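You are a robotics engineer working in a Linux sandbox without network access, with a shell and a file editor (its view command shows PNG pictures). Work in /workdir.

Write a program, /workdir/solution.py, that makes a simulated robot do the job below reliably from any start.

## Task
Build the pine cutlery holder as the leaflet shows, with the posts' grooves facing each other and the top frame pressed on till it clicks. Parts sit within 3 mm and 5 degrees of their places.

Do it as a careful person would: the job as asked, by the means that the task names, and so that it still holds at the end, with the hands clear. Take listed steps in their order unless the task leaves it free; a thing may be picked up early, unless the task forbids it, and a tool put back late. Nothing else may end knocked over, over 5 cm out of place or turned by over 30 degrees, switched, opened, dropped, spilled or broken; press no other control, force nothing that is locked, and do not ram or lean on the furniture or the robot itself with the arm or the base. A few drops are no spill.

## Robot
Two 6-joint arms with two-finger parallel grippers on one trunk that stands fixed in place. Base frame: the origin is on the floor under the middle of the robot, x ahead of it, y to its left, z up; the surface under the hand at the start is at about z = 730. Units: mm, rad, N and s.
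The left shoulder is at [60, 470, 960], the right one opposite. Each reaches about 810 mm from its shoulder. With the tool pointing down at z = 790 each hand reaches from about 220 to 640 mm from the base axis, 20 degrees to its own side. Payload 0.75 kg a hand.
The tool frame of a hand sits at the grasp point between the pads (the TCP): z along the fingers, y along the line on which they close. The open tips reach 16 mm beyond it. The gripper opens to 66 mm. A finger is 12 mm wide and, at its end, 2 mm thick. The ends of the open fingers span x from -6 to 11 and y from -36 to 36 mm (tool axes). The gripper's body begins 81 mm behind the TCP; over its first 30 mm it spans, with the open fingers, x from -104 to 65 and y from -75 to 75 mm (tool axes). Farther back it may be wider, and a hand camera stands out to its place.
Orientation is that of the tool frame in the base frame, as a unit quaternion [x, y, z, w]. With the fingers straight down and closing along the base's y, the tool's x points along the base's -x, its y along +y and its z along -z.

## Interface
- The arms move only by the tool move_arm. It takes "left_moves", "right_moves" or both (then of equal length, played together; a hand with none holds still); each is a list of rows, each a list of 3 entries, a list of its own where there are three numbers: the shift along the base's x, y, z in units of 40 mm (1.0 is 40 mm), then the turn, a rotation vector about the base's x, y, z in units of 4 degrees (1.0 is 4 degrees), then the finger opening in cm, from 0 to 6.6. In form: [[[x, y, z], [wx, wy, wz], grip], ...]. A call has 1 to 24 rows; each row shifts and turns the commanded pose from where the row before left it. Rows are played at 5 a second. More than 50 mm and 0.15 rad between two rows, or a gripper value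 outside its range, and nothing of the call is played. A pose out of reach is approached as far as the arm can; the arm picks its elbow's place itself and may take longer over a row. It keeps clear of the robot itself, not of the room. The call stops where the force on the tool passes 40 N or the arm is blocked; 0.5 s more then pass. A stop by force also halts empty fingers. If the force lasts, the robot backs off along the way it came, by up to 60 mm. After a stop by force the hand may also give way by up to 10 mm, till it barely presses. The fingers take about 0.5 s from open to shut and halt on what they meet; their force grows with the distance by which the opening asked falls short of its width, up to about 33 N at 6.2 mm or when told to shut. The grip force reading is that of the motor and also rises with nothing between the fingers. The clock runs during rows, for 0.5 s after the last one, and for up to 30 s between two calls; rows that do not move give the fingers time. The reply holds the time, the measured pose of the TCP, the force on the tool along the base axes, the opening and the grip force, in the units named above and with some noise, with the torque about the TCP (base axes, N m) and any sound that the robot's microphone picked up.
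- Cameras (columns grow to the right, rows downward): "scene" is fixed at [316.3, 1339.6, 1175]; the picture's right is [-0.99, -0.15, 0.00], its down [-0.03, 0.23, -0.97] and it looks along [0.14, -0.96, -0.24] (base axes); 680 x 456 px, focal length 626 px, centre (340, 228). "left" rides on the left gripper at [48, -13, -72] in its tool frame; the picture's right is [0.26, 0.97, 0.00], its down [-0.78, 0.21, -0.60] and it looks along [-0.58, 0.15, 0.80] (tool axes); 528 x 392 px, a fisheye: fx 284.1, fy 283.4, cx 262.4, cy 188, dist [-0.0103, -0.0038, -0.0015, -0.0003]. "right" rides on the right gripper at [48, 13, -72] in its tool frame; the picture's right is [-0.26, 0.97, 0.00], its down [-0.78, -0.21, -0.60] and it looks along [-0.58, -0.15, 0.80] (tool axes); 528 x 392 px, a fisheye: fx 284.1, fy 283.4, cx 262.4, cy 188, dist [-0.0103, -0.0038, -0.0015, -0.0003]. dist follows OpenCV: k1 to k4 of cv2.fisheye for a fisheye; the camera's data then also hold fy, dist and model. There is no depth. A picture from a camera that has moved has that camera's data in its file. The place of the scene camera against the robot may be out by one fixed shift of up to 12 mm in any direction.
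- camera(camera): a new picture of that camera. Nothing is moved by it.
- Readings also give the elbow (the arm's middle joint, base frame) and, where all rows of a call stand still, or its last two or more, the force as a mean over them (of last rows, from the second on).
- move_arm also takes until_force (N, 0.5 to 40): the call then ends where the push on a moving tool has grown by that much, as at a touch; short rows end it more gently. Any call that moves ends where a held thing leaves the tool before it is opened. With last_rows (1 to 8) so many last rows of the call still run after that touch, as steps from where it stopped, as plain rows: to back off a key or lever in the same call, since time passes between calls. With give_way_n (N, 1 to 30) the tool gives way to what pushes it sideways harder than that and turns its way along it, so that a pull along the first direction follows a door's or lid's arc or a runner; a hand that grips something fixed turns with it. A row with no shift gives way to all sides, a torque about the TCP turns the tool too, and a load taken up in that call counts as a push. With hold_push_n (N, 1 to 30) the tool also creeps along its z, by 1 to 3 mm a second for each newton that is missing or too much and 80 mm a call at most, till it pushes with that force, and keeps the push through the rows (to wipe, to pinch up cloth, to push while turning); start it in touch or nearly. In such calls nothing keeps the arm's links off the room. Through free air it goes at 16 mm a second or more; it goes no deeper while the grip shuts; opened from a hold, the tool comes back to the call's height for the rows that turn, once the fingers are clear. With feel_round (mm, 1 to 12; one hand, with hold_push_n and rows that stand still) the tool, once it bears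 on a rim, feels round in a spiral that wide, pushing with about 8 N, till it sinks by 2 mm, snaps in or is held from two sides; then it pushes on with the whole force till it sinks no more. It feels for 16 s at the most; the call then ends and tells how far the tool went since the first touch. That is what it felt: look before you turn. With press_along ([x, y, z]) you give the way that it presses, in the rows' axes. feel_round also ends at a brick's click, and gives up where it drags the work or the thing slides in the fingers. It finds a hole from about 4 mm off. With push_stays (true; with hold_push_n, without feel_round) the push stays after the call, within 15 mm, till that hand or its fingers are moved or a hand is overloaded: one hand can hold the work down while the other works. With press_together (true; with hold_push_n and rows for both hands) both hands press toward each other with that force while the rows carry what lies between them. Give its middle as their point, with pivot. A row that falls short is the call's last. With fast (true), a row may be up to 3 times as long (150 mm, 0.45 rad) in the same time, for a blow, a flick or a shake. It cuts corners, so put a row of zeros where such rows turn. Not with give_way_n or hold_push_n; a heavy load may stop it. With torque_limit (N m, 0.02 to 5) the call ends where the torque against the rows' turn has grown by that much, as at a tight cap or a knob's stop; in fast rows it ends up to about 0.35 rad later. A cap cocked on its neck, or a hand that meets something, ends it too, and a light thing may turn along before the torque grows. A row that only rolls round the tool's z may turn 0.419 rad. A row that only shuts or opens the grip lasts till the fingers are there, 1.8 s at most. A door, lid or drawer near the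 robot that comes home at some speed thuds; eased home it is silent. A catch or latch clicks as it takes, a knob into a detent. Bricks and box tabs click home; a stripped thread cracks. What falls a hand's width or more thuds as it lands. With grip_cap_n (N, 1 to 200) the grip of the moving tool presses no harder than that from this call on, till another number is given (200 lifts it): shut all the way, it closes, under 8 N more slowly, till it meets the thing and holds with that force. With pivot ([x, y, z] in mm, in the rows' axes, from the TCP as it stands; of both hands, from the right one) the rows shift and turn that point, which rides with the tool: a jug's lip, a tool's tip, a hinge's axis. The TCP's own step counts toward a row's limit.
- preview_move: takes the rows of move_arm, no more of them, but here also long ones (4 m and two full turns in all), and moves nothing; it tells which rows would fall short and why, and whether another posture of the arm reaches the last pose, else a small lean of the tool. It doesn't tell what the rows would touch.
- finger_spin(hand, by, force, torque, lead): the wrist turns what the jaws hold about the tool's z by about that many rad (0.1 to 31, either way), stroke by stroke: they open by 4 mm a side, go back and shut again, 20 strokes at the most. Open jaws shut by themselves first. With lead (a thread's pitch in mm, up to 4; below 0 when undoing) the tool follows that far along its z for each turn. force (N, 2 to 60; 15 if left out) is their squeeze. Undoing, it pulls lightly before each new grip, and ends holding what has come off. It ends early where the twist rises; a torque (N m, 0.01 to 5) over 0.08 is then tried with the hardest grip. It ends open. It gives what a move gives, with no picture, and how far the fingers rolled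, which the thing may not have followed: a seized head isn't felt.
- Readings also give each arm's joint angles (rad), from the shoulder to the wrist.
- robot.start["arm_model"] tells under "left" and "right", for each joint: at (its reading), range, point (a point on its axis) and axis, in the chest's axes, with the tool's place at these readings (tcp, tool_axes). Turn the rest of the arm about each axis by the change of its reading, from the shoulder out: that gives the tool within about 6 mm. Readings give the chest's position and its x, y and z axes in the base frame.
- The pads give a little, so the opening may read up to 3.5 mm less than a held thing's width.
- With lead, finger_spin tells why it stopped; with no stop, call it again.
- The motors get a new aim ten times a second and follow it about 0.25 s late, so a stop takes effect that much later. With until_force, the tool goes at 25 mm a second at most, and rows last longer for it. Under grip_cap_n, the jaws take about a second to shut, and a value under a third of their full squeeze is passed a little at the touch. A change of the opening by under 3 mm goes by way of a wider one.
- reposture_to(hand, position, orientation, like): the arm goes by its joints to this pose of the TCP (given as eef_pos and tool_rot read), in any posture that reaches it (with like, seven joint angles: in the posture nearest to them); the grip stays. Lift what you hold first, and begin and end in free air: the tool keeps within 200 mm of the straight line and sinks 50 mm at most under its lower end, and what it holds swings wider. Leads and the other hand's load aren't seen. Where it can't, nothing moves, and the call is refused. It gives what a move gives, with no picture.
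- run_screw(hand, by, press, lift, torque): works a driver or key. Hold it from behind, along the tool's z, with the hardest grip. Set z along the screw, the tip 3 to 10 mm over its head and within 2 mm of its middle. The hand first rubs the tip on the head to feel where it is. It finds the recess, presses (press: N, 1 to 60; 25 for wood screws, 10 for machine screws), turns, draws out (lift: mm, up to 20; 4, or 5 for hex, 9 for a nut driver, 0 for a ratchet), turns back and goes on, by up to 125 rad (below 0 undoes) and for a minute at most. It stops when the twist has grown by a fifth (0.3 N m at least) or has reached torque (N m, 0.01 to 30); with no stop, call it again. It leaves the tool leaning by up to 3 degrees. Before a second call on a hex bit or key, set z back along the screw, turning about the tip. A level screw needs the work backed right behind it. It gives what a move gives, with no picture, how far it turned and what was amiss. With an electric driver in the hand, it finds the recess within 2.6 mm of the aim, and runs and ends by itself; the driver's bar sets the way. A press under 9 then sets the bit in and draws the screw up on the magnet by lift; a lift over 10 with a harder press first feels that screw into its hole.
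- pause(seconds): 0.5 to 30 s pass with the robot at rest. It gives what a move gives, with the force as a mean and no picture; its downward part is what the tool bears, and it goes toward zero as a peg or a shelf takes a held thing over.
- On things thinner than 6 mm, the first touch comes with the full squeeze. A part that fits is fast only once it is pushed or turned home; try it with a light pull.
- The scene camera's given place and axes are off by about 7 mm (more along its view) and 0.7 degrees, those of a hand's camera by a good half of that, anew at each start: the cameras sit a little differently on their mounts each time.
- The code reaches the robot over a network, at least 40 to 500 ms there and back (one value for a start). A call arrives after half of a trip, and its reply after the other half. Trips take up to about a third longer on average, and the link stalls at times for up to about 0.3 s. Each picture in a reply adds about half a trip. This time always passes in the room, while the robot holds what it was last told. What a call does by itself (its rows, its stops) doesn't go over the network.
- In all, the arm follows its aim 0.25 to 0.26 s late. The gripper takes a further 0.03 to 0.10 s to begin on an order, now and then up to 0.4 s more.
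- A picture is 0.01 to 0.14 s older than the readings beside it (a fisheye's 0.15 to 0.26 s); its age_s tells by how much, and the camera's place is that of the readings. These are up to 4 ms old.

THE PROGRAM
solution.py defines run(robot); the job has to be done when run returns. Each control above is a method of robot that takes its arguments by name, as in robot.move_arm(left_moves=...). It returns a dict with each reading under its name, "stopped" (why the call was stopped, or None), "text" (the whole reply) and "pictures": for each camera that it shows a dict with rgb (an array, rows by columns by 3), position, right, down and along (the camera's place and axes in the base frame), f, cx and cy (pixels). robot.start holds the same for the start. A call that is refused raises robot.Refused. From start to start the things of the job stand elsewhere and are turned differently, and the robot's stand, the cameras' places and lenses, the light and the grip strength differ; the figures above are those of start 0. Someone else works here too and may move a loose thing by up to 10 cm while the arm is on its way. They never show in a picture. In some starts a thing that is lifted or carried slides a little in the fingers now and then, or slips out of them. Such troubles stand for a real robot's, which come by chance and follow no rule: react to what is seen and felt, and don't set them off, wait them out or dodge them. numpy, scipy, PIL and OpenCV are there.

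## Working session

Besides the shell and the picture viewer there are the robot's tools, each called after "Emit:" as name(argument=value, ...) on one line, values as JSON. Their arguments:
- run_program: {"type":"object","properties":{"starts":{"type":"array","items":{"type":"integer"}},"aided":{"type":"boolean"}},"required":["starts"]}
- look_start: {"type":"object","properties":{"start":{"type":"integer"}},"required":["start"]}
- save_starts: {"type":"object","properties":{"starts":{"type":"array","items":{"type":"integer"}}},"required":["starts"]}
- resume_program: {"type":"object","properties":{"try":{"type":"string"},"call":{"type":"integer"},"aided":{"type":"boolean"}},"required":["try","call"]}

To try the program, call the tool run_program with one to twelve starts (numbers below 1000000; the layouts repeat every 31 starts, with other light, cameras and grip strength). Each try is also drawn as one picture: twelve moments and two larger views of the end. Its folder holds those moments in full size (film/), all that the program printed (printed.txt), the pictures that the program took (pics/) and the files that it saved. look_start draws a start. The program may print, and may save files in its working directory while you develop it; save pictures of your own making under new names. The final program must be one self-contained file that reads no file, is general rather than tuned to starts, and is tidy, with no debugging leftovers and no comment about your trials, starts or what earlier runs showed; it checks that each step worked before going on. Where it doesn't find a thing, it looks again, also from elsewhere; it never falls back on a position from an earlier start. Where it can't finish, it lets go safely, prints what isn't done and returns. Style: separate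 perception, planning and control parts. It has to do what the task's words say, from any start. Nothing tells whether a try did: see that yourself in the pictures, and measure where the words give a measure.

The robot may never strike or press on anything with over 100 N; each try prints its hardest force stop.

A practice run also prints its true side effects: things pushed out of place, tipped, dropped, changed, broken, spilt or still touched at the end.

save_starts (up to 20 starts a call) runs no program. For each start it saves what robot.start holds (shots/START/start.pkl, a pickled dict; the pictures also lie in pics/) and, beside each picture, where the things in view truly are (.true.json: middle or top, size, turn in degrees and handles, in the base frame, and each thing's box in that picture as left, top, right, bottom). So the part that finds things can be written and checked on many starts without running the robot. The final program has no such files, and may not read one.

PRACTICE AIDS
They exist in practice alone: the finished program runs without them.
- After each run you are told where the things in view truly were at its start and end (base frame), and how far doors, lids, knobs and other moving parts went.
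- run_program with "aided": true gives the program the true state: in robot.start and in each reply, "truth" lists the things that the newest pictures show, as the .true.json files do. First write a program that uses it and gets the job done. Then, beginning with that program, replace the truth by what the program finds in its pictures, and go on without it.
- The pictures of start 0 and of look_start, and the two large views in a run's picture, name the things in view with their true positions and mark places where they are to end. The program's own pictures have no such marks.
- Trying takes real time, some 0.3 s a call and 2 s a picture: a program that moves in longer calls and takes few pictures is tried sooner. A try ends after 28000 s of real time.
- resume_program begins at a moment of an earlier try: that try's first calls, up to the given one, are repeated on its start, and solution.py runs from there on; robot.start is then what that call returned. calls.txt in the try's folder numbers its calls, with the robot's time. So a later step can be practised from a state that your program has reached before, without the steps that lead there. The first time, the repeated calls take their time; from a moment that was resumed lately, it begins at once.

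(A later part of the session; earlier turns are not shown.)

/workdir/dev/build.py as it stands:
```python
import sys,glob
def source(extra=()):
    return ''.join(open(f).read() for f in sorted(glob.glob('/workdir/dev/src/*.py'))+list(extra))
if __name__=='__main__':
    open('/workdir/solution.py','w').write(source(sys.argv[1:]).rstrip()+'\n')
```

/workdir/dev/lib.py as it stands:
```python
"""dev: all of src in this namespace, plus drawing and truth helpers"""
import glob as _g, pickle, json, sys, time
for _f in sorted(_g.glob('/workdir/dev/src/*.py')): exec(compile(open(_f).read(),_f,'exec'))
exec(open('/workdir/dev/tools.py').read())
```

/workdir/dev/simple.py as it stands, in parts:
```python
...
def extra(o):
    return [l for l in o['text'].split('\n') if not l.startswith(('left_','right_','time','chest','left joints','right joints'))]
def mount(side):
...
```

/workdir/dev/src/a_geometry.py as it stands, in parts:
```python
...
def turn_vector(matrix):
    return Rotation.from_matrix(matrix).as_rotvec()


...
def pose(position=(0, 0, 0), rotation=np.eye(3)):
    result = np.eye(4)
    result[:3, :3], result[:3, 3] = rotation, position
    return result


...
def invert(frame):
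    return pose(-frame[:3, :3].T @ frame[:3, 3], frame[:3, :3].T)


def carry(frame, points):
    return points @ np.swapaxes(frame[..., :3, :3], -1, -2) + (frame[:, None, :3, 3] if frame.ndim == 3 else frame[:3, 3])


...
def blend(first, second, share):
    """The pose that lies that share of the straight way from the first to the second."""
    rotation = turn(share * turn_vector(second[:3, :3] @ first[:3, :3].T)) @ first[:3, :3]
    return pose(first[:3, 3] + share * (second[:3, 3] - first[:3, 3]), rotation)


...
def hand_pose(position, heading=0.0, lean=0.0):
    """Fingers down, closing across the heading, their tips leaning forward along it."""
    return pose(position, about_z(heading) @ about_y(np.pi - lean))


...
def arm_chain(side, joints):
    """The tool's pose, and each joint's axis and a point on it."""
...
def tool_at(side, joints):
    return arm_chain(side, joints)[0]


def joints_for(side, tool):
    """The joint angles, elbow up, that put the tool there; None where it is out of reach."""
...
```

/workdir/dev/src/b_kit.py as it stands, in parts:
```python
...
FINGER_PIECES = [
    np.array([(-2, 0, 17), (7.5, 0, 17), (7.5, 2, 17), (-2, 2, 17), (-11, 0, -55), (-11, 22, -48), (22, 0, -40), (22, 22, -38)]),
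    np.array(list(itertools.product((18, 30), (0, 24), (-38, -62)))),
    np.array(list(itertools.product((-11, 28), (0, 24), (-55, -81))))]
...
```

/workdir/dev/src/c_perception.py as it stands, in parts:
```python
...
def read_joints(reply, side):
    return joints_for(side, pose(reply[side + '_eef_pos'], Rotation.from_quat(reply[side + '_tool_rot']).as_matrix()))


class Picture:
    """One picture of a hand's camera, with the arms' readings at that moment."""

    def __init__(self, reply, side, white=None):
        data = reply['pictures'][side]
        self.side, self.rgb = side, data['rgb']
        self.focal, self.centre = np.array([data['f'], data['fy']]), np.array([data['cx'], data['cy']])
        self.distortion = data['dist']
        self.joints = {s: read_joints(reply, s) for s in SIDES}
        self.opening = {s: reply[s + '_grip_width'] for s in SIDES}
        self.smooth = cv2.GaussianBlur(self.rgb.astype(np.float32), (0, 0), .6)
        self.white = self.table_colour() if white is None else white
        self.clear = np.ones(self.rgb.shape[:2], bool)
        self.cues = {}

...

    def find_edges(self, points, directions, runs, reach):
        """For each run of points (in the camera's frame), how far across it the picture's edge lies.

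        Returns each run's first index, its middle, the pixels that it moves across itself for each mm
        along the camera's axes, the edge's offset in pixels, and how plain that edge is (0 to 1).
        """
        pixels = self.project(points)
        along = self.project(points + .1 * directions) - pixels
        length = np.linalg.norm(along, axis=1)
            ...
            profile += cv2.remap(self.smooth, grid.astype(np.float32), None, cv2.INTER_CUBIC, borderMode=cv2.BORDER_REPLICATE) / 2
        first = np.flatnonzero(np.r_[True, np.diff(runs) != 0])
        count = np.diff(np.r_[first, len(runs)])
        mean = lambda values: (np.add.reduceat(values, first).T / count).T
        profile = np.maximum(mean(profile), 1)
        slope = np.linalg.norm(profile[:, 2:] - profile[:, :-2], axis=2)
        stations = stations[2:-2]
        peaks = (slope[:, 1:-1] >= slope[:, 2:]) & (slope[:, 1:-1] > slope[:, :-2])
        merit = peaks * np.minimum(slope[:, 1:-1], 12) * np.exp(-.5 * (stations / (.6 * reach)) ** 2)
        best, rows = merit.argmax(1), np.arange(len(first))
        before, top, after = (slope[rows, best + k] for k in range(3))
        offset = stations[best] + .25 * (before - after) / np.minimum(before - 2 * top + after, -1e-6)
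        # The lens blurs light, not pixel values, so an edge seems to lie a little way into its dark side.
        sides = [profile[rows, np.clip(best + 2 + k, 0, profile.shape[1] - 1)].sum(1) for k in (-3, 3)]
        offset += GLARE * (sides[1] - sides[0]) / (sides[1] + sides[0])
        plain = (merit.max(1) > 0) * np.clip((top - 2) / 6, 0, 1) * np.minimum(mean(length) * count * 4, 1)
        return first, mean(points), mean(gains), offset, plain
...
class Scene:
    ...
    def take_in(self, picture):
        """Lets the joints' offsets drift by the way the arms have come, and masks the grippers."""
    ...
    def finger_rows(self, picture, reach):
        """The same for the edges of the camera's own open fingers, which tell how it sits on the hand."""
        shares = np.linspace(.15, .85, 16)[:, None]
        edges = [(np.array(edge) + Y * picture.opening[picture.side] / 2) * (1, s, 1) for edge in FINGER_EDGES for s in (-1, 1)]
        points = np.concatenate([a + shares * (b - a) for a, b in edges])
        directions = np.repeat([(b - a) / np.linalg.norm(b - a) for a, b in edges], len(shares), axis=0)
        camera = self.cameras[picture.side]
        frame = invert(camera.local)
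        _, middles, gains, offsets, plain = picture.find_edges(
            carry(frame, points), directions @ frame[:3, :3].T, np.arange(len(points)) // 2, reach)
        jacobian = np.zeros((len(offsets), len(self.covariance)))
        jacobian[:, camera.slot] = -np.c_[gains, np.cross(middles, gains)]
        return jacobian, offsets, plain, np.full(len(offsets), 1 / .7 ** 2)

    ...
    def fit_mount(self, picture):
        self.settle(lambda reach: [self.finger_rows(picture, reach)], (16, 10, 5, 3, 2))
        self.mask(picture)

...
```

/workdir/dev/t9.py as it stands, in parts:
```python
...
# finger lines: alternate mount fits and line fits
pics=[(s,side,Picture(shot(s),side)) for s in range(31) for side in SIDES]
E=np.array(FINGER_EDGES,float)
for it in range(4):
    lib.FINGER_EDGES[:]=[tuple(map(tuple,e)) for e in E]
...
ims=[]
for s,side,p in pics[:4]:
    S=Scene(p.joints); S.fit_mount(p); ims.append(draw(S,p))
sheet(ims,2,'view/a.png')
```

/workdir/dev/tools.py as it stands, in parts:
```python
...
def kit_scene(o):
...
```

View /workdir/view/a.png

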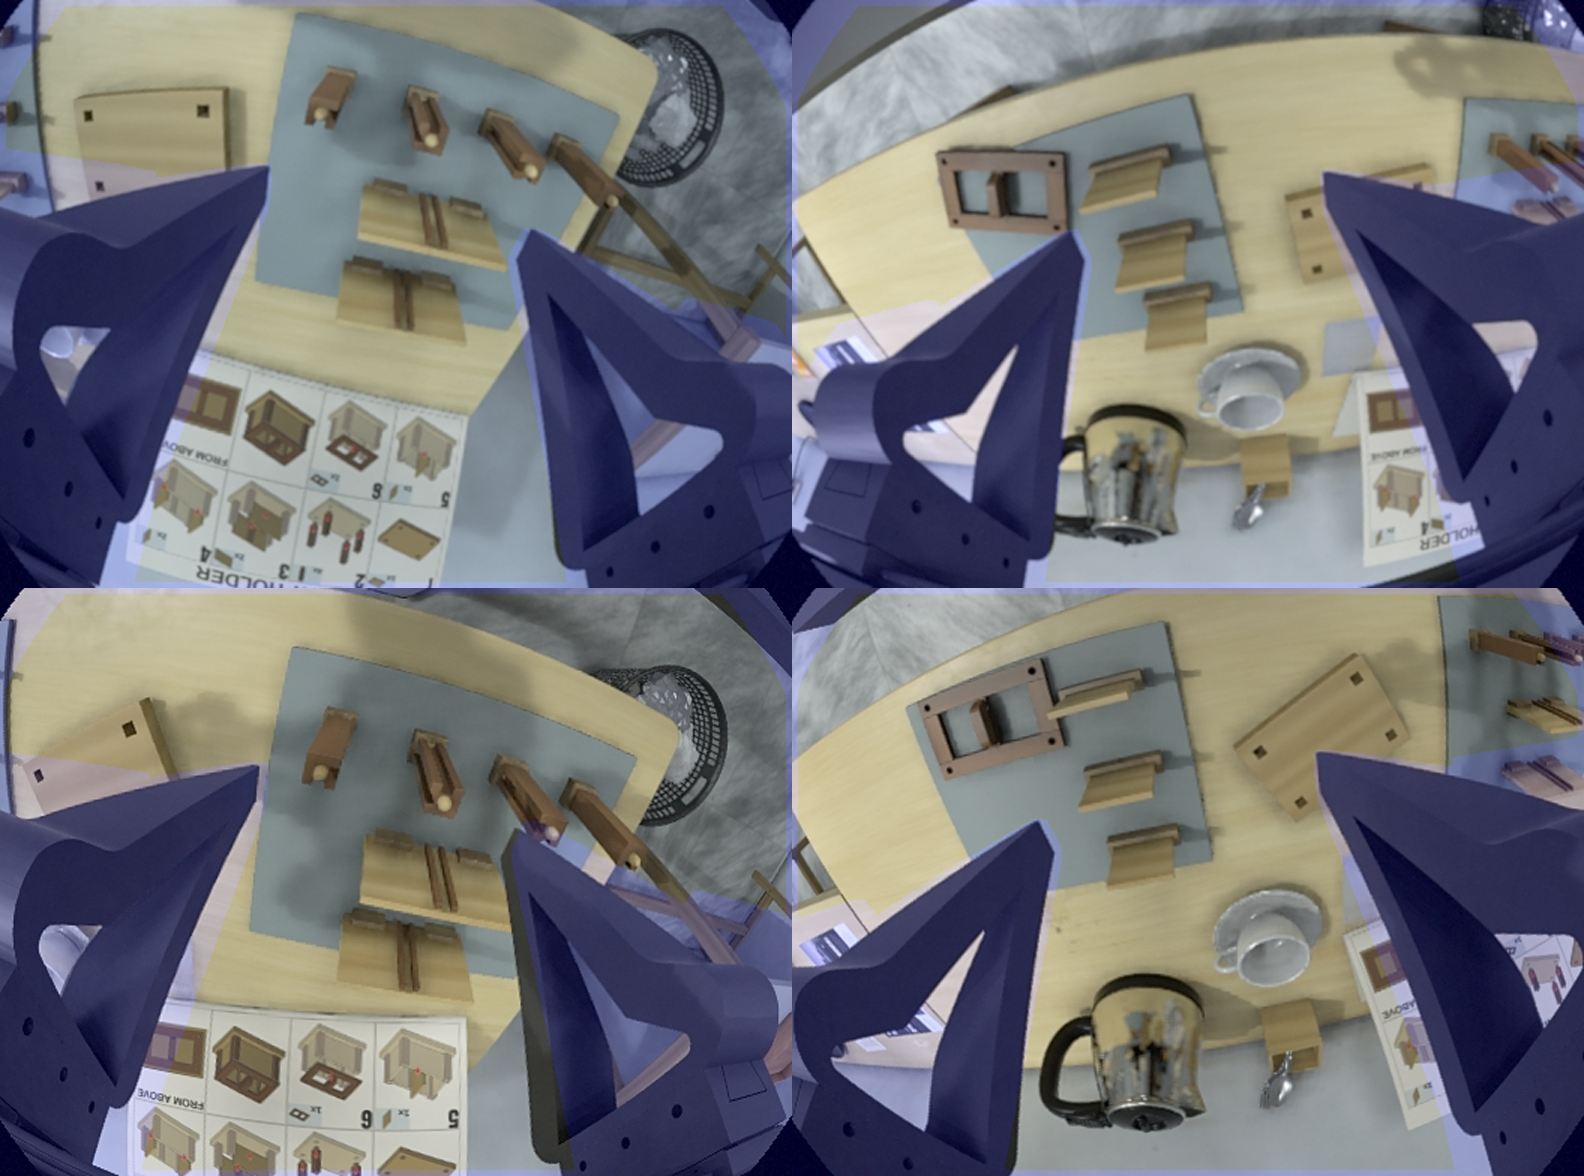

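```bash
cd /workdir; python - <<'E'
import re
p='dev/src/c_perception.py'; s=open(p).read()
s=s.replace("def find_edges(self, points, directions, runs, reach):","def find_edges(self, points, directions, runs, reach, strong=12):")
s=s.replace("np.minimum(slope[:, 1:-1], 12)","np.minimum(slope[:, 1:-1], strong)")
s=s.replace("np.arange(len(points)) // 2, reach)","np.arange(len(points)) // 2, reach, strong=60)")
s=s.replace("(16, 10, 5, 3, 2))","(20, 14, 8, 4, 2))")
open(p,'w').write(s)
p='dev/src/b_kit.py'; s=open(p).read()
s=s.replace("np.array(list(itertools.product((18, 30), (0, 24), (-38, -62)))),","np.array([(x, y, z) for x, z in ((19, -38), (25, -42), (29, -49), (29, -62), (19, -62)) for y in (0, 20)]),")
s=s.replace("(22, 0, -40), (22, 22, -38)","(19, 0, -38), (21, 20, -39)")
open(p,'w').write(s)
E
sed -i 's/for it in range(4)/for it in range(7)/; s/pics\[:4\]/pics[:6]/; s/sheet(ims,2,/sheet(ims,3,/; s/ims.append(draw(S,p))/ims.append(draw(S,p,1))/' dev/t9.py; python dev/t9.py
```

```text
[[ -0.15  -0.71  16.77 -16.48   2.5  -54.32]
 [  7.51  -0.64  14.97  -1.99  -0.9   14.38]
 [ 10.05  -3.39  15.84  20.24  24.93 -37.39]] 
 mean [ 0.65  2.15  0.81 -0.39  0.    0.02] sd [2.6  1.52 3.68 0.34 1.09 0.63] inl [0.54 0.61 0.67]
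[[  1.08  -1.27  16.07 -19.59   3.88 -52.64]
 [  7.81  -1.13  13.51  -1.75  -1.25  13.07]
 [  9.6   -1.6   16.72  21.21  21.6  -38.98]] 
 mean [ 0.59  1.62  0.68 -0.42  0.04  0.04] sd [2.7  1.65 3.63 0.21 0.72 0.46] inl [0.58 0.75 0.79]
[[  1.8   -1.66  15.38 -20.8    4.31 -51.75]
 [  7.86  -1.31  12.95  -1.7   -1.39  12.49]
 [  9.61  -1.77  16.65  21.5   20.48 -39.37]] 
 mean [ 0.22  0.99  0.27 -0.12  0.08  0.04] sd [2.52 1.79 3.59 0.24 0.31 0.45] inl [0.54 0.86 0.92]
[[  2.07  -1.86  15.01 -21.11   4.41 -51.49]
 [  7.89  -1.49  12.41  -1.67  -1.52  11.99]
 [  9.53  -1.8   16.63  21.3   20.76 -39.28]] 
 mean [ 0.    0.78  0.18 -0.01  0.07  0.03] sd [2.44 1.87 3.56 0.28 0.23 0.49] inl [0.38 0.86 0.96]
[[  2.24  -1.96  14.8  -21.05   4.36 -51.56]
 [  7.88  -1.61  12.14  -1.66  -1.59  11.71]
 [  9.58  -1.96  16.58  21.3   20.72 -39.27]] 
 mean [-0.1   0.73  0.15 -0.02  0.07  0.03] sd [2.45 1.88 3.54 0.29 0.24 0.48] inl [0.44 0.88 0.96]
[[  2.39  -2.05  14.61 -20.94   4.3  -51.67]
 [  7.86  -1.72  11.81  -1.66  -1.66  11.42]
 [  9.58  -2.    16.58  21.28  20.73 -39.25]] 
 mean [-0.12  0.73  0.2  -0.01  0.07  0.04] sd [2.48 1.89 3.55 0.29 0.25 0.49] inl [0.46 0.9  0.95]
[[  2.51  -2.14  14.44 -20.85   4.24 -51.78]
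 [  7.84  -1.83  11.57  -1.67  -1.69  11.36]
 [  9.62  -2.13  16.54  21.32  20.61 -39.27]] 
 mean [-0.09  0.77  0.1  -0.02  0.08  0.03] sd [2.46 1.87 3.5  0.29 0.24 0.48] inl [0.44 0.88 0.94]
[0.76 0.27 1.83 0.76 0.28 1.83 2.   0.21 0.61 2.   0.21 0.62 0.51 0.88 1.83 0.53 0.97 1.83]
```

View /workdir/view/a.png

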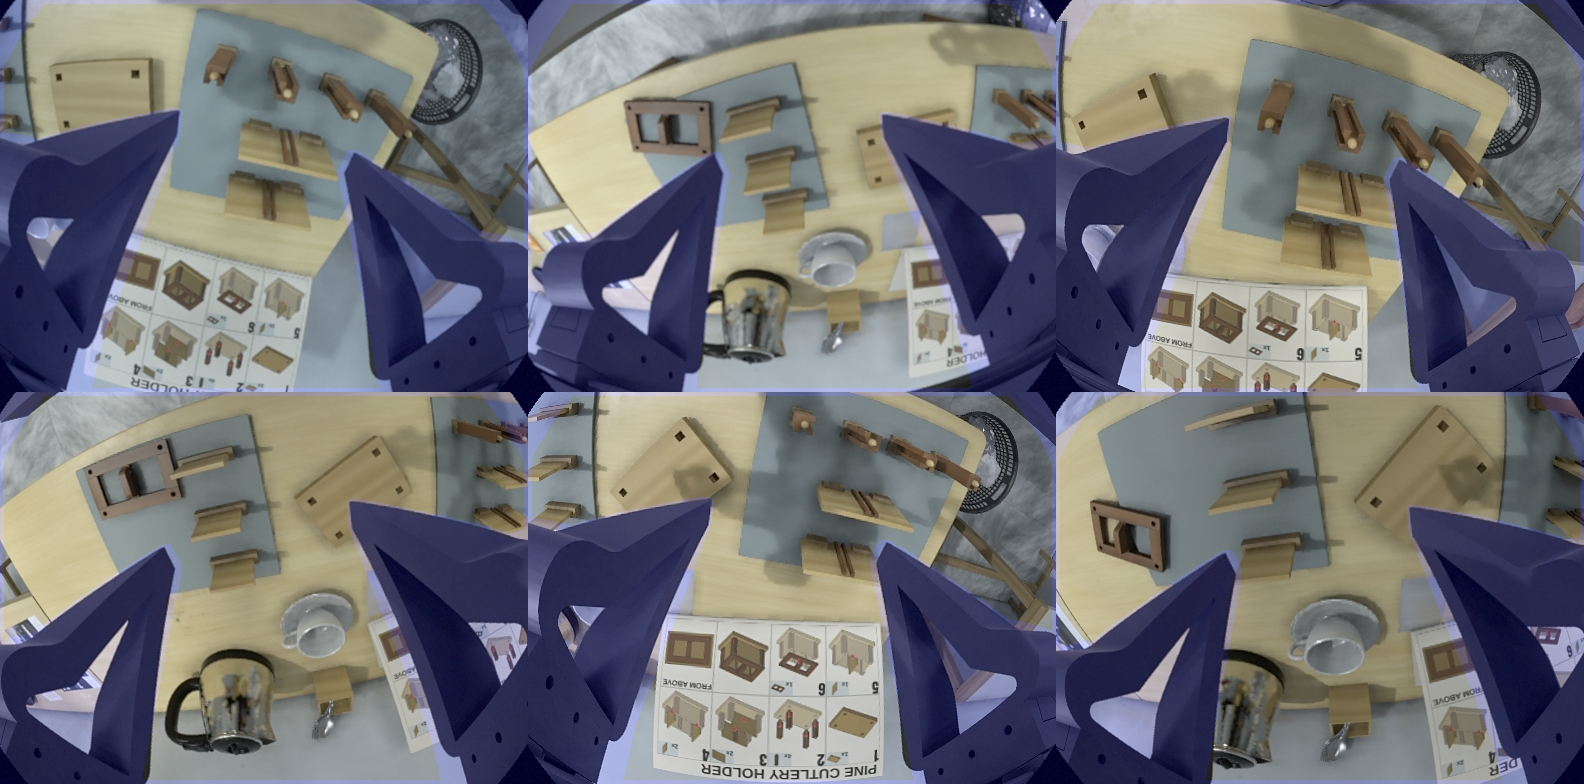

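```bash
cd /workdir; cat > dev/t10.py <<'E'
from lib import *
for run in('008_start0','008_start24'):
  log=pickle.load(open(f'runs/{run}/log.pkl','rb'))
  for side in SIDES:
    rows=[]
    for k,(tag,s,T,o) in enumerate(log):
        if tag=='id' and s==side:
            qc=joints_for(s,T); q=read_joints(o,s); w=np.sign(qc-joints_for(s,log[k-1][2]))
            tool,ax,pt=arm_chain(s,q); g=ax@np.cross(tool[:3,2],-Z); gx=ax@np.cross(tool[:3,0],-Z)
            rows.append((q,(qc-q)*1e3,w,g,gx))
    q,e,w,g,gx=map(np.array,zip(*rows)); print(run,side)
    for j in range(6):
        a=np.sin(q[:,1]+.197); b=np.sin(q[:,1]+q[:,2]); one=a*0+1
        cols={0:[one],1:[one,a,b,g[:,1]],2:[one,b,g[:,2]]}.get(j,[one,g[:,j],gx[:,j]])
        A=np.array([w[:,j]]+cols).T; x=np.linalg.lstsq(A,e[:,j],rcond=None)[0]; r=e[:,j]-A@x
        load=np.abs(A[:,1:]@x[1:]); A2=np.c_[A,w[:,j]*load]; x2=np.linalg.lstsq(A2,e[:,j],rcond=None)[0]
        print(' ',j,x,'sd',r.std().round(2),'mad',np.median(np.abs(r)).round(2),'| load-dep',x2[[0,-1]],(e[:,j]-A2@x2).std().round(2))
E
python dev/t10.py
```

```text
008_start0 left
  0 [3.89 5.  ] sd 4.51 mad 3.04 | load-dep [0.15 0.75] 4.51
  1 [ 10.99   2.78 -16.49  -2.27   0.18] sd 4.76 mad 3.44 | load-dep [2.6  1.11] 3.56
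  2 [  7.8   64.12 -76.39 -20.43] sd 7.05 mad 5.3 | load-dep [6.89 0.08] 7.04
  3 [  1.37 -12.06  63.61  -6.49] sd 7.29 mad 5.27 | load-dep [0.56 0.05] 7.28
  4 [  2.55 -18.34  23.7  -22.82] sd 9.55 mad 8.48 | load-dep [ 4.5  -0.33] 9.45
  5 [   4.62    4.89    0.   -642.24] sd 11.83 mad 5.71 | load-dep [ 8.23 -0.27] 11.69
008_start0 right
  0 [ 4.03 10.4 ] sd 3.63 mad 2.52 | load-dep [0.04 0.38] 3.63
  1 [ 13.02  16.11 -34.58  -7.91  12.82] sd 7.92 mad 5.14 | load-dep [8.02 0.64] 7.41
  2 [ 10.54   9.87  -0.38 -23.62] sd 12.55 mad 8.9 | load-dep [14.43 -1.27] 12.18
  3 [ -2.12 -24.65 -83.13 -25.13] sd 15.77 mad 9.29 | load-dep [-9.87  0.37] 15.39
  4 [  0.83 -38.69  30.81 -12.74] sd 19.54 mad 16.29 | load-dep [-2.93  0.17] 19.52
  5 [  4.52  27.77  -0.   350.56] sd 17.27 mad 8.88 | load-dep [3.25 0.06] 17.26
008_start24 left
  0 [3.48 7.67] sd 3.55 mad 2.35 | load-dep [0.06 0.45] 3.55
  1 [ 10.52  32.39 -14.69 -30.93  -0.17] sd 6.42 mad 5.08 | load-dep [6.42 0.96] 5.77
  2 [  7.42  32.71 -39.36 -17.11] sd 10.1 mad 7.79 | load-dep [ 8.03 -0.07] 10.1
  3 [ -1.1  -21.79  24.16  -4.57] sd 10.21 mad 5.72 | load-dep [ 2.77 -0.17] 10.17
  4 [  1.97 -26.86  17.71 -21.21] sd 16.35 mad 13.84 | load-dep [ 2.19 -0.03] 16.35
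  5 [   3.81   13.73   -0.   -281.14] sd 12.48 mad 9.15 | load-dep [11.46 -0.4 ] 12.39
008_start24 right
  0 [ 4.16 10.56] sd 3.89 mad 2.47 | load-dep [0.04 0.39] 3.89
  1 [ 12.25   2.75 -38.     8.2   10.98] sd 7.39 mad 5.92 | load-dep [7.63 0.61] 6.88
  2 [  8.37   8.64   2.07 -28.21] sd 11.04 mad 7.86 | load-dep [10.55 -0.63] 10.92
  3 [ -3.32 -24.84 -56.99 -20.54] sd 13.99 mad 9.09 | load-dep [-11.17   0.35] 13.84
  4 [  0.13 -36.67  39.54 -11.91] sd 17.91 mad 14.79 | load-dep [-3.06  0.18] 17.87
  5 [  2.71  28.68   0.   303.41] sd 15.37 mad 7.85 | load-dep [2.26 0.02] 15.37
```

```bash
cd /workdir; cat dev/an3.py; python dev/an3.py | tail -40
```

```text
import sys; sys.path.insert(0,'dev')
from kin import *
import pickle
np.set_printoptions(suppress=True,linewidth=200,precision=1)
log=pickle.load(open('runs/008_start0/log.pkl','rb'))
for k,(tag,s,T,o) in enumerate(log):
    if s=='right' and tag=='id':
        M=read_T(o,s); print(M[:3,3]-T[:3,3],np.degrees(logr(M[:3,:3]@T[:3,:3].T)),(ik(s,M)-ik(s,T))*1e3,np.sign(ik(s,T)-ik(s,log[k-1][2])).astype(int),o[s+'_contact_force'],o['time'])
[ 0.2 -0.9  6.9] [1.3 0.5 0.2] [-11.7  -3.3 -18.3  26.5  25.5 -21.9] [ 1  1  1 -1 -1  1] [1.8, 0.2, 3.0] 528.9
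[-4.2 -2.6  1.4] [ 0.7  1.7 -0.2] [-11.5  -3.7  -1.3  25.5  29.4 -13.9] [ 1  1 -1  1 -1 -1] [-7.9, -3.8, -0.9] 533.8
[-0.4 -6.6 -3.3] [-0.5  1.4  0.6] [-14.7  -3.3   9.7  36.6  23.4 -39.6] [ 1  1 -1  1  1  1] [-4.6, -6.5, -1.1] 539.3
[ 0.7 -3.1  4.1] [0.3 1.1 0.3] [-13.9  -9.1  -1.9  33.8  16.9 -32.7] [ 1  1  1  1 -1 -1] [-1.9, -1.6, 2.2] 544.9
[ -4.   -3.5 -12.1] [ 0.5  2.3 -0.2] [-13.   17.1   8.3  27.2   9.  -19.5] [ 1 -1 -1 -1  1 -1] [0.0, -0.2, -4.2] 551.0
[-5.1 -4.5  1.3] [ 0.4  1.  -0.4] [-10.7 -14.2  15.   16.5  11.8 -10.5] [ 1  1 -1  1 -1 -1] [-6.5, -3.8, -0.2] 555.0
[  1.1  -1.6 -11.2] [-0.3  2.9 -0. ] [-13.6  35.8 -28.2  28.2  39.2  -7.9] [ 1 -1  1 -1  1 -1] [9.9, 8.0, -0.6] 561.8
[ 1.4 -2.1  5.7] [0.1 1.2 0.2] [-12.4  -1.  -17.2  20.9  28.3 -18.2] [ 1  1  1  1 -1  1] [1.1, 0.7, 2.8] 567.0
[  0.6  -5.4 -17.7] [-1.1  2.3  0.3] [-14.4  22.8   5.6  31.6   9.7 -26.5] [ 1 -1 -1 -1 -1  1] [0.0, 0.1, -2.5] 572.9
[-0.4 -5.3  0.6] [-0.8  2.2 -0.2] [-15.    4.4 -10.7  19.5  44.   -3. ] [ 1  1 -1  1  1 -1] [-5.6, -7.9, -1.2] 580.2
[ 2.3 -1.9 -3.9] [-0.7  2.   0.5] [-17.7  22.8 -22.3  24.2  40.4 -24.9] [ 1 -1  1  1  1  1] [5.6, 6.2, -0.7] 584.6
[-7.5 -2.  -2.9] [-0.2  2.5  1.1] [-10.1   3.1  -0.9 -15.4  50.6  11.8] [-1 -1 -1  1 -1 -1] [-1.6, -0.3, -4.5] 591.8
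[  0.7  -4.2 -13.6] [-1.   2.2  0.2] [-13.7  24.1  -4.9  30.3  18.2 -23.8] [ 1 -1  1 -1 -1  1] [7.7, 11.2, -1.0] 603.9
[-6.  -3.  -0.3] [-0.4  2.2  1. ] [ -8.1  -1.   -3.3  25.3  46.  -22.7] [-1  1 -1  1 -1 -1] [-6.4, -4.3, -0.8] 610.9
[-5.8 -3.4  1.3] [0.  0.3 1.2] [  1.7 -26.4  25.   11.1 -13.  -22.3] [-1  1 -1 -1 -1  1] [-3.5, -4.6, -0.1] 622.4
[-2.1 -5.7 -3.5] [-0.3  1.2  0.7] [-10.3 -10.8  23.8  30.6  -1.8 -35. ] [ 1  1 -1  1  1  1] [-5.5, -7.4, 0.5] 631.9
[-8.1 -1.8 -8.5] [-0.1  1.5  0.9] [ -2.3  -3.1  27.3  26.  -13.3 -30.4] [-1 -1 -1 -1  1  1] [-1.1, 0.2, -5.2] 639.3
[-6.7 -4.3  0.3] [-0.4  2.1  0.2] [ -4.8 -10.5   8.7  37.3  28.3 -22.1] [-1  1 -1 -1 -1 -1] [-4.1, -5.6, -0.4] 648.0
[-0.9 -2.4  2. ] [0.9 2.1 0.3] [-22.7   6.6 -17.2  -7.5  56.   11.8] [ 1 -1  1 -1 -1 -1] [7.1, 0.9, -1.1] 658.0
[-0.9 -2.2  7.8] [1.  0.7 0.7] [-18.9 -14.7 -10.5 -28.7  46.8  26.4] [ 1  1  1 -1 -1 -1] [0.8, -1.0, 1.5] 662.2
[-1.2  2.2  7.5] [1.3 0.6 1.3] [ -9.2  -7.  -18.6 -22.9  51.9  23.1] [-1  1  1 -1 -1 -1] [1.5, 0.3, 2.3] 666.9
[ -6.8  -4.  -11.4] [0.3 1.7 0. ] [-10.4   5.7  27.6  16.8  -7.7 -17.1] [ 1 -1 -1 -1  1  1] [0.2, 0.0, -4.6] 679.0
[-2.5 -2.6 -2.6] [1.2 1.3 0.1] [-18.9   5.   -1.8  42.2  15.5 -43.6] [ 1 -1  1 -1  1  1] [7.1, -1.1, -1.7] 684.4
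[-4.7 -4.6  1.1] [-0.   0.1  0.3] [ -7.7 -23.3  19.1   5.8  -2.6 -16.4] [ 1  1 -1  1 -1  1] [-4.1, -3.7, 0.1] 693.1
[-3.1 -0.2 -8.9] [-0.7  2.3  0.8] [ -6.4  22.1 -14.2  37.   34.2 -32.3] [-1 -1  1  1  1 -1] [5.5, 7.4, -1.7] 704.7
[-0.9 -0.3  7.4] [ 1.2 -0.4  0.5] [ -4.9 -23.4   7.   12.9  -2.9 -18.4] [-1  1  1  1  1  1] [0.2, 0.0, 3.0] 711.7
[-4.7 -5.7 -3.1] [-0.2  2.8  0.9] [-24.6  10.4  -6.8   3.6  59.9 -16.3] [ 1 -1 -1  1 -1  1] [-0.8, -0.5, -4.3] 722.3
[-2.  -7.5 -7.7] [-0.3  1.9 -0.4] [-19.5   3.2  13.1  37.3   4.1 -35.3] [ 1 -1 -1 -1 -1 -1] [0.6, -1.2, -3.4] 732.4
[-2.3  0.2  3.8] [-0.2  1.6  1.3] [-12.3   2.2 -20.7 -25.3  55.   23. ] [-1 -1  1 -1 -1  1] [4.8, 5.7, -0.7] 743.5
[-7.2  0.7 -6.2] [1.2 3.3 0. ] [ -9.6  19.6  -7.1  26.8  45.5 -16. ] [-1 -1 -1 -1 -1 -1] [-0.2, 1.0, -3.4] 753.4
[-2.6 -1.   8.5] [0.8 0.6 0.7] [ -7.3 -21.7  -6.   29.1  20.6 -34.9] [-1  1  1  1 -1  1] [0.5, 0.7, 2.6] 761.1
[ -3.6  -4.9 -14. ] [-1.2  3.8 -0.5] [-13.3  35.8 -14.7  27.8  43.1  -7.3] [ 1 -1 -1 -1 -1 -1] [0.7, -0.8, -3.2] 770.6
[ -4.1  -8.3 -15.7] [-1.1  2.5  0.2] [-13.9  12.3  19.   54.9  12.3 -53.4] [ 1 -1 -1  1 -1 -1] [-0.4, 0.0, -3.5] 777.9
[-6.5 -1.3 -1.2] [1.  1.1 0.6] [ -8.4 -16.1  20.6  52.3  -2.4 -47. ] [-1  1 -1 -1 -1 -1] [-7.6, -2.3, -0.1] 783.7
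[ 0.6 -3.6 -9.2] [-0.4  1.5 -0.4] [-10.8  12.2   7.1  17.8   1.6  -6.8] [ 1 -1  1  1 -1 -1] [7.3, 9.2, 0.6] 790.9
[-2.7 -6.9 -2. ] [-0.1  1.3  0.2] [-11.6 -14.7  25.3  28.2   1.3 -25.7] [ 1  1 -1 -1 -1  1] [-5.7, -7.6, -1.3] 795.2
[-1.8 -8.2 -6.9] [-0.8  1.1 -0.2] [-10.2  -6.4  26.7  15.9  -4.4 -13.1] [ 1 -1 -1 -1 -1 -1] [-0.1, -0.4, -3.9] 801.6
[  0.9  -4.9 -12.1] [-0.9  2.1  0.9] [-17.5  22.6  -6.3  39.3  28.5 -46.2] [ 1 -1  1  1 -1  1] [8.3, 7.7, -0.4] 811.9
[-5.8 -6.  -7.2] [-2.   2.6  0.8] [-6.7 15.5 -1.9  4.7 48.8 -2. ] [-1 -1 -1  1  1 -1] [-0.6, 0.1, -4.4] 818.3
[ 1.2 -3.7 -4.8] [-0.5  2.5 -0.1] [-16.8  25.  -23.1  17.8  42.7 -12.2] [ 1 -1  1  1 -1 -1] [7.0, 4.4, -0.7] 824.5
```

```bash
cd /workdir; cat > dev/src/e_control.py <<'E'
# ======================================================================================
# Control
# ======================================================================================

STIFFNESS = np.array([50, 112, 110, 25, 25, 10]) * 1e3      # N mm for each rad that a joint is pushed aside
FRICTION = np.array([4, 11, 7, 2, 1.5, 3.5]) * 1e-3         # rad by which a joint trails its aim


def sag(side, joints):
    """How far the arm's weight turns each joint from its aim."""
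    tool, axes, _ = arm_chain(side, joints)
    hand = axes @ np.cross(tool[:3, 2], -Z)
    fore, upper = np.sin(joints[1] + joints[2]), np.sin(joints[1] + .197)
    return 1e-3 * np.array([0, 17 * upper + 10 * fore, 8 * fore + 4 * hand[2], 6 * hand[3], 8 * hand[4], 0])


def eased(count):
    return (1 - np.cos(np.linspace(0, np.pi, count + 1)[1:])) / 2


class Arm:
    """One arm's command, and by how much it has to lead the soft, sticky joints.

    The lead is the sag, plus friction in the way that a joint moves, plus a bias. The last two are
    learnt from where the joints come to rest.
    """

    def __init__(self, side, reply):
        self.side, self.grip = side, 66.0
        self.bias, self.friction = np.zeros(6), FRICTION.copy()
        self.doubt = np.tile(np.diag([3e-3, 1.5e-3]) ** 2, (6, 1, 1))
        self.command = tool_at(side, self.led(read_joints(reply, side), 0))

    def led(self, joints, way, force=None):
        lead = self.bias + self.friction * way - sag(self.side, joints)
        if force is not None:
            tool, axes, points = arm_chain(self.side, joints)
            lead += np.cross(axes, tool[:3, 3] + force[1] - points) @ force[0] / STIFFNESS
        return joints + lead

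    def learn(self, before, wanted, reached, way):
        for j in range(6):
            self.doubt[j] += np.diag([3e-3, 2e-3]) ** 2 * (np.abs(wanted - before).max() + .01)
            if way[j]:
                sense = np.array([1, way[j]])
                gain = self.doubt[j] @ sense / (sense @ self.doubt[j] @ sense + 4e-4 ** 2)
                change = gain * (wanted[j] - reached[j])
                self.bias[j] += change[0]
                self.friction[j] = np.clip(self.friction[j] + change[1], .3 * FRICTION[j], 2 * FRICTION[j])
                self.doubt[j] -= np.outer(gain, sense @ self.doubt[j])

    def rows_to(self, joints):
        """The rows of move_arm that take the command to these joint angles."""
        target = tool_at(self.side, joints)
        shift, spin = target[:3, 3] - self.command[:3, 3], turn_vector(target[:3, :3] @ self.command[:3, :3].T)
        count = int(1 + max(np.linalg.norm(shift) / 48, np.linalg.norm(spin) / .145))
        self.command = target
        return [[list(shift / count / 40), list(spin / count / (4 * DEG)), self.grip / 10]] * count


class Hands:
    """Moves the arms by poses as they truly are, and takes their pictures."""

    def __init__(self, robot, scene):
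        self.robot, self.scene, self.reply = robot, scene, robot.start
        self.arms = {side: Arm(side, robot.start) for side in SIDES}
        self.white = dict.fromkeys(SIDES)

    def call(self, name, **arguments):
        self.reply = getattr(self.robot, name)(**arguments)
        self.scene.joints = {side: read_joints(self.reply, side) for side in SIDES}
        return self.reply

    def picture(self, side):
        picture = Picture(self.call('camera', camera=side), side, self.white[side])
        self.scene.take_in(picture)
        return picture

    def play(self, side, rows, **options):
        for start in range(0, len(rows), 24):
            self.call('move_arm', **{side + '_moves': rows[start:start + 24]}, **options)

    def follow(self, side, path, force=None, free=True, rest=True):
        """Takes the joints along a path of readings, leading each in the way that it has to go."""
        arm, before = self.arms[side], self.scene.joints[side]
        rows, last, way = [], before, np.zeros(6)
        for joints in path:
            moving = np.abs(joints - last) > 2.5e-4
            way, last = np.where(moving, np.sign(joints - last), way), np.where(moving, joints, last)
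            rows += arm.rows_to(arm.led(joints, way, force))
        if rest:
            rows += 2 * arm.rows_to(arm.led(path[-1], way, force)) + arm.rows_to(arm.led(path[-1], .3 * way, force))
        self.play(side, rows)
        if free:
            arm.learn(before, path[-1], self.scene.joints[side], way)

    def readings_for(self, side, tool):
        return joints_for(side, tool) - self.scene.offsets[side]

    def glide(self, side, tool, speed=20.0, **options):
        """Moves the tool along a straight line, by about so many mm a row."""
        start = self.scene.pose(side)
        way = invert(start) @ tool
        count = int(1 + max(np.linalg.norm(way[:3, 3]), 250 * np.linalg.norm(turn_vector(way[:3, :3]))) / speed)
        self.follow(side, [self.readings_for(side, blend(start, tool, share)) for share in eased(count)], **options)

    def set_grip(self, side, opening):
        arm = self.arms[side]
        arm.grip = opening
        self.play(side, [[[0, 0, 0], [0, 0, 0], opening / 10]])


E
cat > dev/x1.py <<'E'
exec(open('/workdir/dev/tools.py').read())
def extra(o): return [l for l in o['text'].split('\n') if not l.startswith(('left_','right_','time','chest','left joints','right joints'))]
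def run(robot):
    S,B=kit_scene(robot.start); H=Hands(robot,S); log=[]; rng=np.random.default_rng(0)
    def repo(side,T):
        o=H.call('reposture_to',hand=side,position=list(T[:3,3]),orientation=list(Rotation.from_matrix(T[:3,:3]).as_quat()))
        q=joints_for(side,T); print('repo',side,o['time'],(S.joints[side]-q)*1e3,'sag',sag(side,q)*1e3,o['stopped'],extra(o)); H.arms[side].command=T.copy()
    def pic(side,tag): o=H.call('camera',camera=side); log.append((tag,side,o))
    def jgo(side,q):
        q0=S.joints[side]; n=int(2+np.abs(q-q0).max()/.07); H.follow(side,[q0+(q-q0)*s for s in eased(n)])
    for side in SIDES:
        s=SIGN[side]; repo(side,hand_pose([300,330*s,1080],0)); pic(side,'survey')
    for side in SIDES:
        s=SIGN[side]
        for p,h,l in(([330,250*s,1000],-20*s,0),([350,150*s,960],-50*s,10),([330,400*s,980],20*s,0)):
            H.glide(side,hand_pose(p,h*DEG,l*DEG)); pic(side,'survey')
        H.glide(side,hand_pose([330,330*s,980],0,-30*DEG))
        for g in(66,50,35,20,8):
            H.set_grip(side,g); pic(side,'finger')
        H.set_grip(side,66)
    for side in SIDES:
        s=SIGN[side]; a=H.arms[side]
        for k in range(25):
            while True:
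                r=rng.uniform(330,660); az=rng.uniform(-65,-5)*s
                T=hand_pose([60+r*np.cos(az*DEG),s*470+r*np.sin(az*DEG),rng.uniform(900,960)],(az+rng.uniform(-50,50))*DEG,rng.uniform(0,30)*DEG); q=joints_for(side,T)
                if q is not None and q[2]>.6 and q[4]>.45 and 250<T[0,3]<520 and s*T[1,3]>-60: break
            w=rng.choice([-1,1],6); jgo(side,q-w*.04); lead=a.led(q,w); jgo(side,q); log.append(('id',side,q,w,lead,S.joints[side]))
            if extra(H.reply): print(extra(H.reply))
            if k%5==0:
                out=[]
                for m in range(3):
                    T=pose(rng.uniform(-2,2,3)*[1,1,0]-[0,0,3])@T
                    for i in range(3):
                        H.glide(side,T); out.append(np.linalg.norm((carry(S.pose(side),Z*80)-carry(T,Z*80))[:2]))
                print(np.array(out),a.bias*1e3,a.friction*1e3)
        jgo(side,joints_for(side,hand_pose([300,400*s,1000],0)))
    pickle.dump(log,open('log.pkl','wb'))
E
python dev/build.py dev/x1.py
```

```text
(no output)
```

Emit:
run_program(starts=[0,16])

```text
start 0: the program crashed; ended at 2 s after 2 calls; force stops 0; side effects: none; picture: runs/009_start0/film.png
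truly, at the start (base frame, mm): pine base middle [480.0, 100.0, 740.0], turned 98.0 degrees; corner post middle [395.0, 462.0, 793.0], turned 0.0 degrees; corner post middle [394.0, 396.0, 793.0], turned -90.0 degrees; corner post middle [394.0, 330.0, 793.0], turned 180.0 degrees; corner post middle [393.0, 264.0, 793.0], turned 0.0 degrees; wide panel middle [477.0, 362.0, 782.0], turned 90.0 degrees; wide panel middle [562.0, 361.0, 782.0], turned 90.0 degrees; narrow panel middle [370.0, -128.0, 782.0], turned -86.0 degrees; narrow panel middle [455.0, -122.0, 782.0], turned -86.0 degrees; narrow panel middle [539.0, -117.0, 782.0], turned -86.0 degrees; top frame middle [369.0, -272.0, 752.0], turned -107.0 degrees; post board middle [479.0, 362.0, 743.0], turned -90.0 degrees; panel board middle [459.0, -197.0, 743.0], turned -86.0 degrees
truly, at the end (base frame, mm): pine base middle [480.0, 100.0, 740.0], turned 98.0 degrees; corner post middle [395.0, 462.0, 793.0], turned 0.0 degrees; corner post middle [394.0, 396.0, 793.0], turned -90.0 degrees; corner post middle [394.0, 330.0, 793.0], turned 180.0 degrees; corner post middle [393.0, 264.0, 793.0], turned 0.0 degrees; wide panel middle [477.0, 362.0, 782.0], turned 90.0 degrees; wide panel middle [562.0, 361.0, 782.0], turned 90.0 degrees; narrow panel middle [370.0, -128.0, 782.0], turned -86.0 degrees; narrow panel middle [455.0, -122.0, 782.0], turned -86.0 degrees; narrow panel middle [539.0, -117.0, 782.0], turned -86.0 degrees; top frame middle [369.0, -272.0, 752.0], turned -107.0 degrees; panel board middle [459.0, -197.0, 743.0], turned -86.0 degrees; post board middle [479.0, 362.0, 743.0], turned -90.0 degrees
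repo left 1.1 [-5.24 18.07 -0.49  0.04 -1.46 -7.24] sag [0.   8.77 7.99 0.   0.   0.  ] None []
Traceback (most recent call last):
  File "solution.py", line 829, in run
    s=SIGN[side]; repo(side,hand_pose([300,330*s,1080],0)); pic(side,'survey')
                                                            ~~~^^^^^^^^^^^^^^^
  File "solution.py", line 825, in pic
    def pic(side,tag): o=H.call('camera',camera=side); log.append((tag,side,o))
                         ~~~~~~^^^^^^^^^^^^^^^^^^^^^^
  File "solution.py", line 776, in call
    self.scene.joints = {side: read_joints(self.reply, side) for side in SIDES}
                               ~~~~~~~~~~~^^^^^^^^^^^^^^^^^^
  File "solution.py", line 303, in read_joints
    return joints_for(side, pose(reply[side + '_eef_pos'], Rotation.from_quat(reply[side + '_tool_rot']).as_matrix()))
                                 ~~~~~^^^^^^^^^^^^^^^^^^^
KeyError: 'left_eef_pos'

start 16: the program crashed; ended at 2 s after 2 calls; force stops 0; side effects: none; picture: runs/009_start16/film.png
truly, at the start (base frame, mm): pine base middle [523.0, -130.0, 740.0], turned 171.0 degrees; corner post middle [452.0, 257.0, 793.0], turned -16.0 degrees; corner post middle [434.0, 194.0, 793.0], turned -106.0 degrees; corner post middle [416.0, 131.0, 793.0], turned 164.0 degrees; corner post middle [397.0, 67.0, 793.0], turned -16.0 degrees; wide panel middle [504.0, 138.0, 782.0], turned 74.0 degrees; wide panel middle [585.0, 115.0, 782.0], turned 74.0 degrees; narrow panel middle [372.0, -318.0, 782.0], turned -94.0 degrees; narrow panel middle [456.0, -324.0, 782.0], turned -94.0 degrees; narrow panel middle [541.0, -329.0, 782.0], turned -94.0 degrees; top frame middle [470.0, -507.0, 752.0], turned 40.0 degrees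; post board middle [506.0, 138.0, 743.0], turned -106.0 degrees; panel board middle [452.0, -399.0, 743.0], turned -94.0 degrees; silver sachet middle [687.0, -102.0, 733.0]
truly, at the end (base frame, mm): pine base middle [523.0, -130.0, 740.0], turned 171.0 degrees; corner post middle [452.0, 257.0, 793.0], turned -16.0 degrees; corner post middle [434.0, 194.0, 793.0], turned -106.0 degrees; corner post middle [416.0, 131.0, 793.0], turned 164.0 degrees; corner post middle [397.0, 67.0, 793.0], turned -16.0 degrees; wide panel middle [504.0, 138.0, 782.0], turned 74.0 degrees; wide panel middle [585.0, 115.0, 782.0], turned 74.0 degrees; narrow panel middle [372.0, -318.0, 782.0], turned -94.0 degrees; narrow panel middle [456.0, -324.0, 782.0], turned -94.0 degrees; narrow panel middle [541.0, -329.0, 782.0], turned -94.0 degrees; top frame middle [470.0, -507.0, 752.0], turned 40.0 degrees; panel board middle [452.0, -399.0, 743.0], turned -94.0 degrees; post board middle [506.0, 138.0, 743.0], turned -106.0 degrees
repo left 1.9 [ 6.13 20.05 -1.3   0.56  1.84  6.15] sag [0.   8.77 7.99 0.   0.   0.  ] None []
Traceback (most recent call last):
  File "solution.py", line 829, in run
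    s=SIGN[side]; repo(side,hand_pose([300,330*s,1080],0)); pic(side,'survey')
                                                            ~~~^^^^^^^^^^^^^^^
  File "solution.py", line 825, in pic
    def pic(side,tag): o=H.call('camera',camera=side); log.append((tag,side,o))
                         ~~~~~~^^^^^^^^^^^^^^^^^^^^^^
  File "solution.py", line 776, in call
    self.scene.joints = {side: read_joints(self.reply, side) for side in SIDES}
                               ~~~~~~~~~~~^^^^^^^^^^^^^^^^^^
  File "solution.py", line 303, in read_joints
    return joints_for(side, pose(reply[side + '_eef_pos'], Rotation.from_quat(reply[side + '_tool_rot']).as_matrix()))
                                 ~~~~~^^^^^^^^^^^^^^^^^^^
KeyError: 'left_eef_pos'
```

```bash
cd /workdir; ls runs
```

```text
002_start1
004_start0
005_start0
006_start0
007_start0
008_start0
008_start24
009_start0
009_start16
```

```bash
cd /workdir; python - <<'E'
p='dev/src/c_perception.py'; s=open(p).read()
s=s.replace("""    def __init__(self, reply, side, white=None):
        data = reply['pictures'][side]
""","""    def __init__(self, data, reply, side, white=None):
""")
open(p,'w').write(s)
p='dev/src/e_control.py'; s=open(p).read()
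s=s.replace("Picture(self.call('camera', camera=side), side, self.white[side])","Picture(self.robot.camera(camera=side)['pictures'][side], self.reply, side, self.white[side])")
open(p,'w').write(s)
p='dev/x1.py'; s=open(p).read()
s=s.replace("o=H.call('camera',camera=side); log","o=dict(H.reply); o.update(robot.camera(camera=side)); log")
open(p,'w').write(s)
E
sed -i "s/Picture(shot(s),side)/Picture(shot(s)['pictures'][side],shot(s),side)/" dev/t9.py
python dev/build.py dev/x1.py
```

```text
(no output)
```

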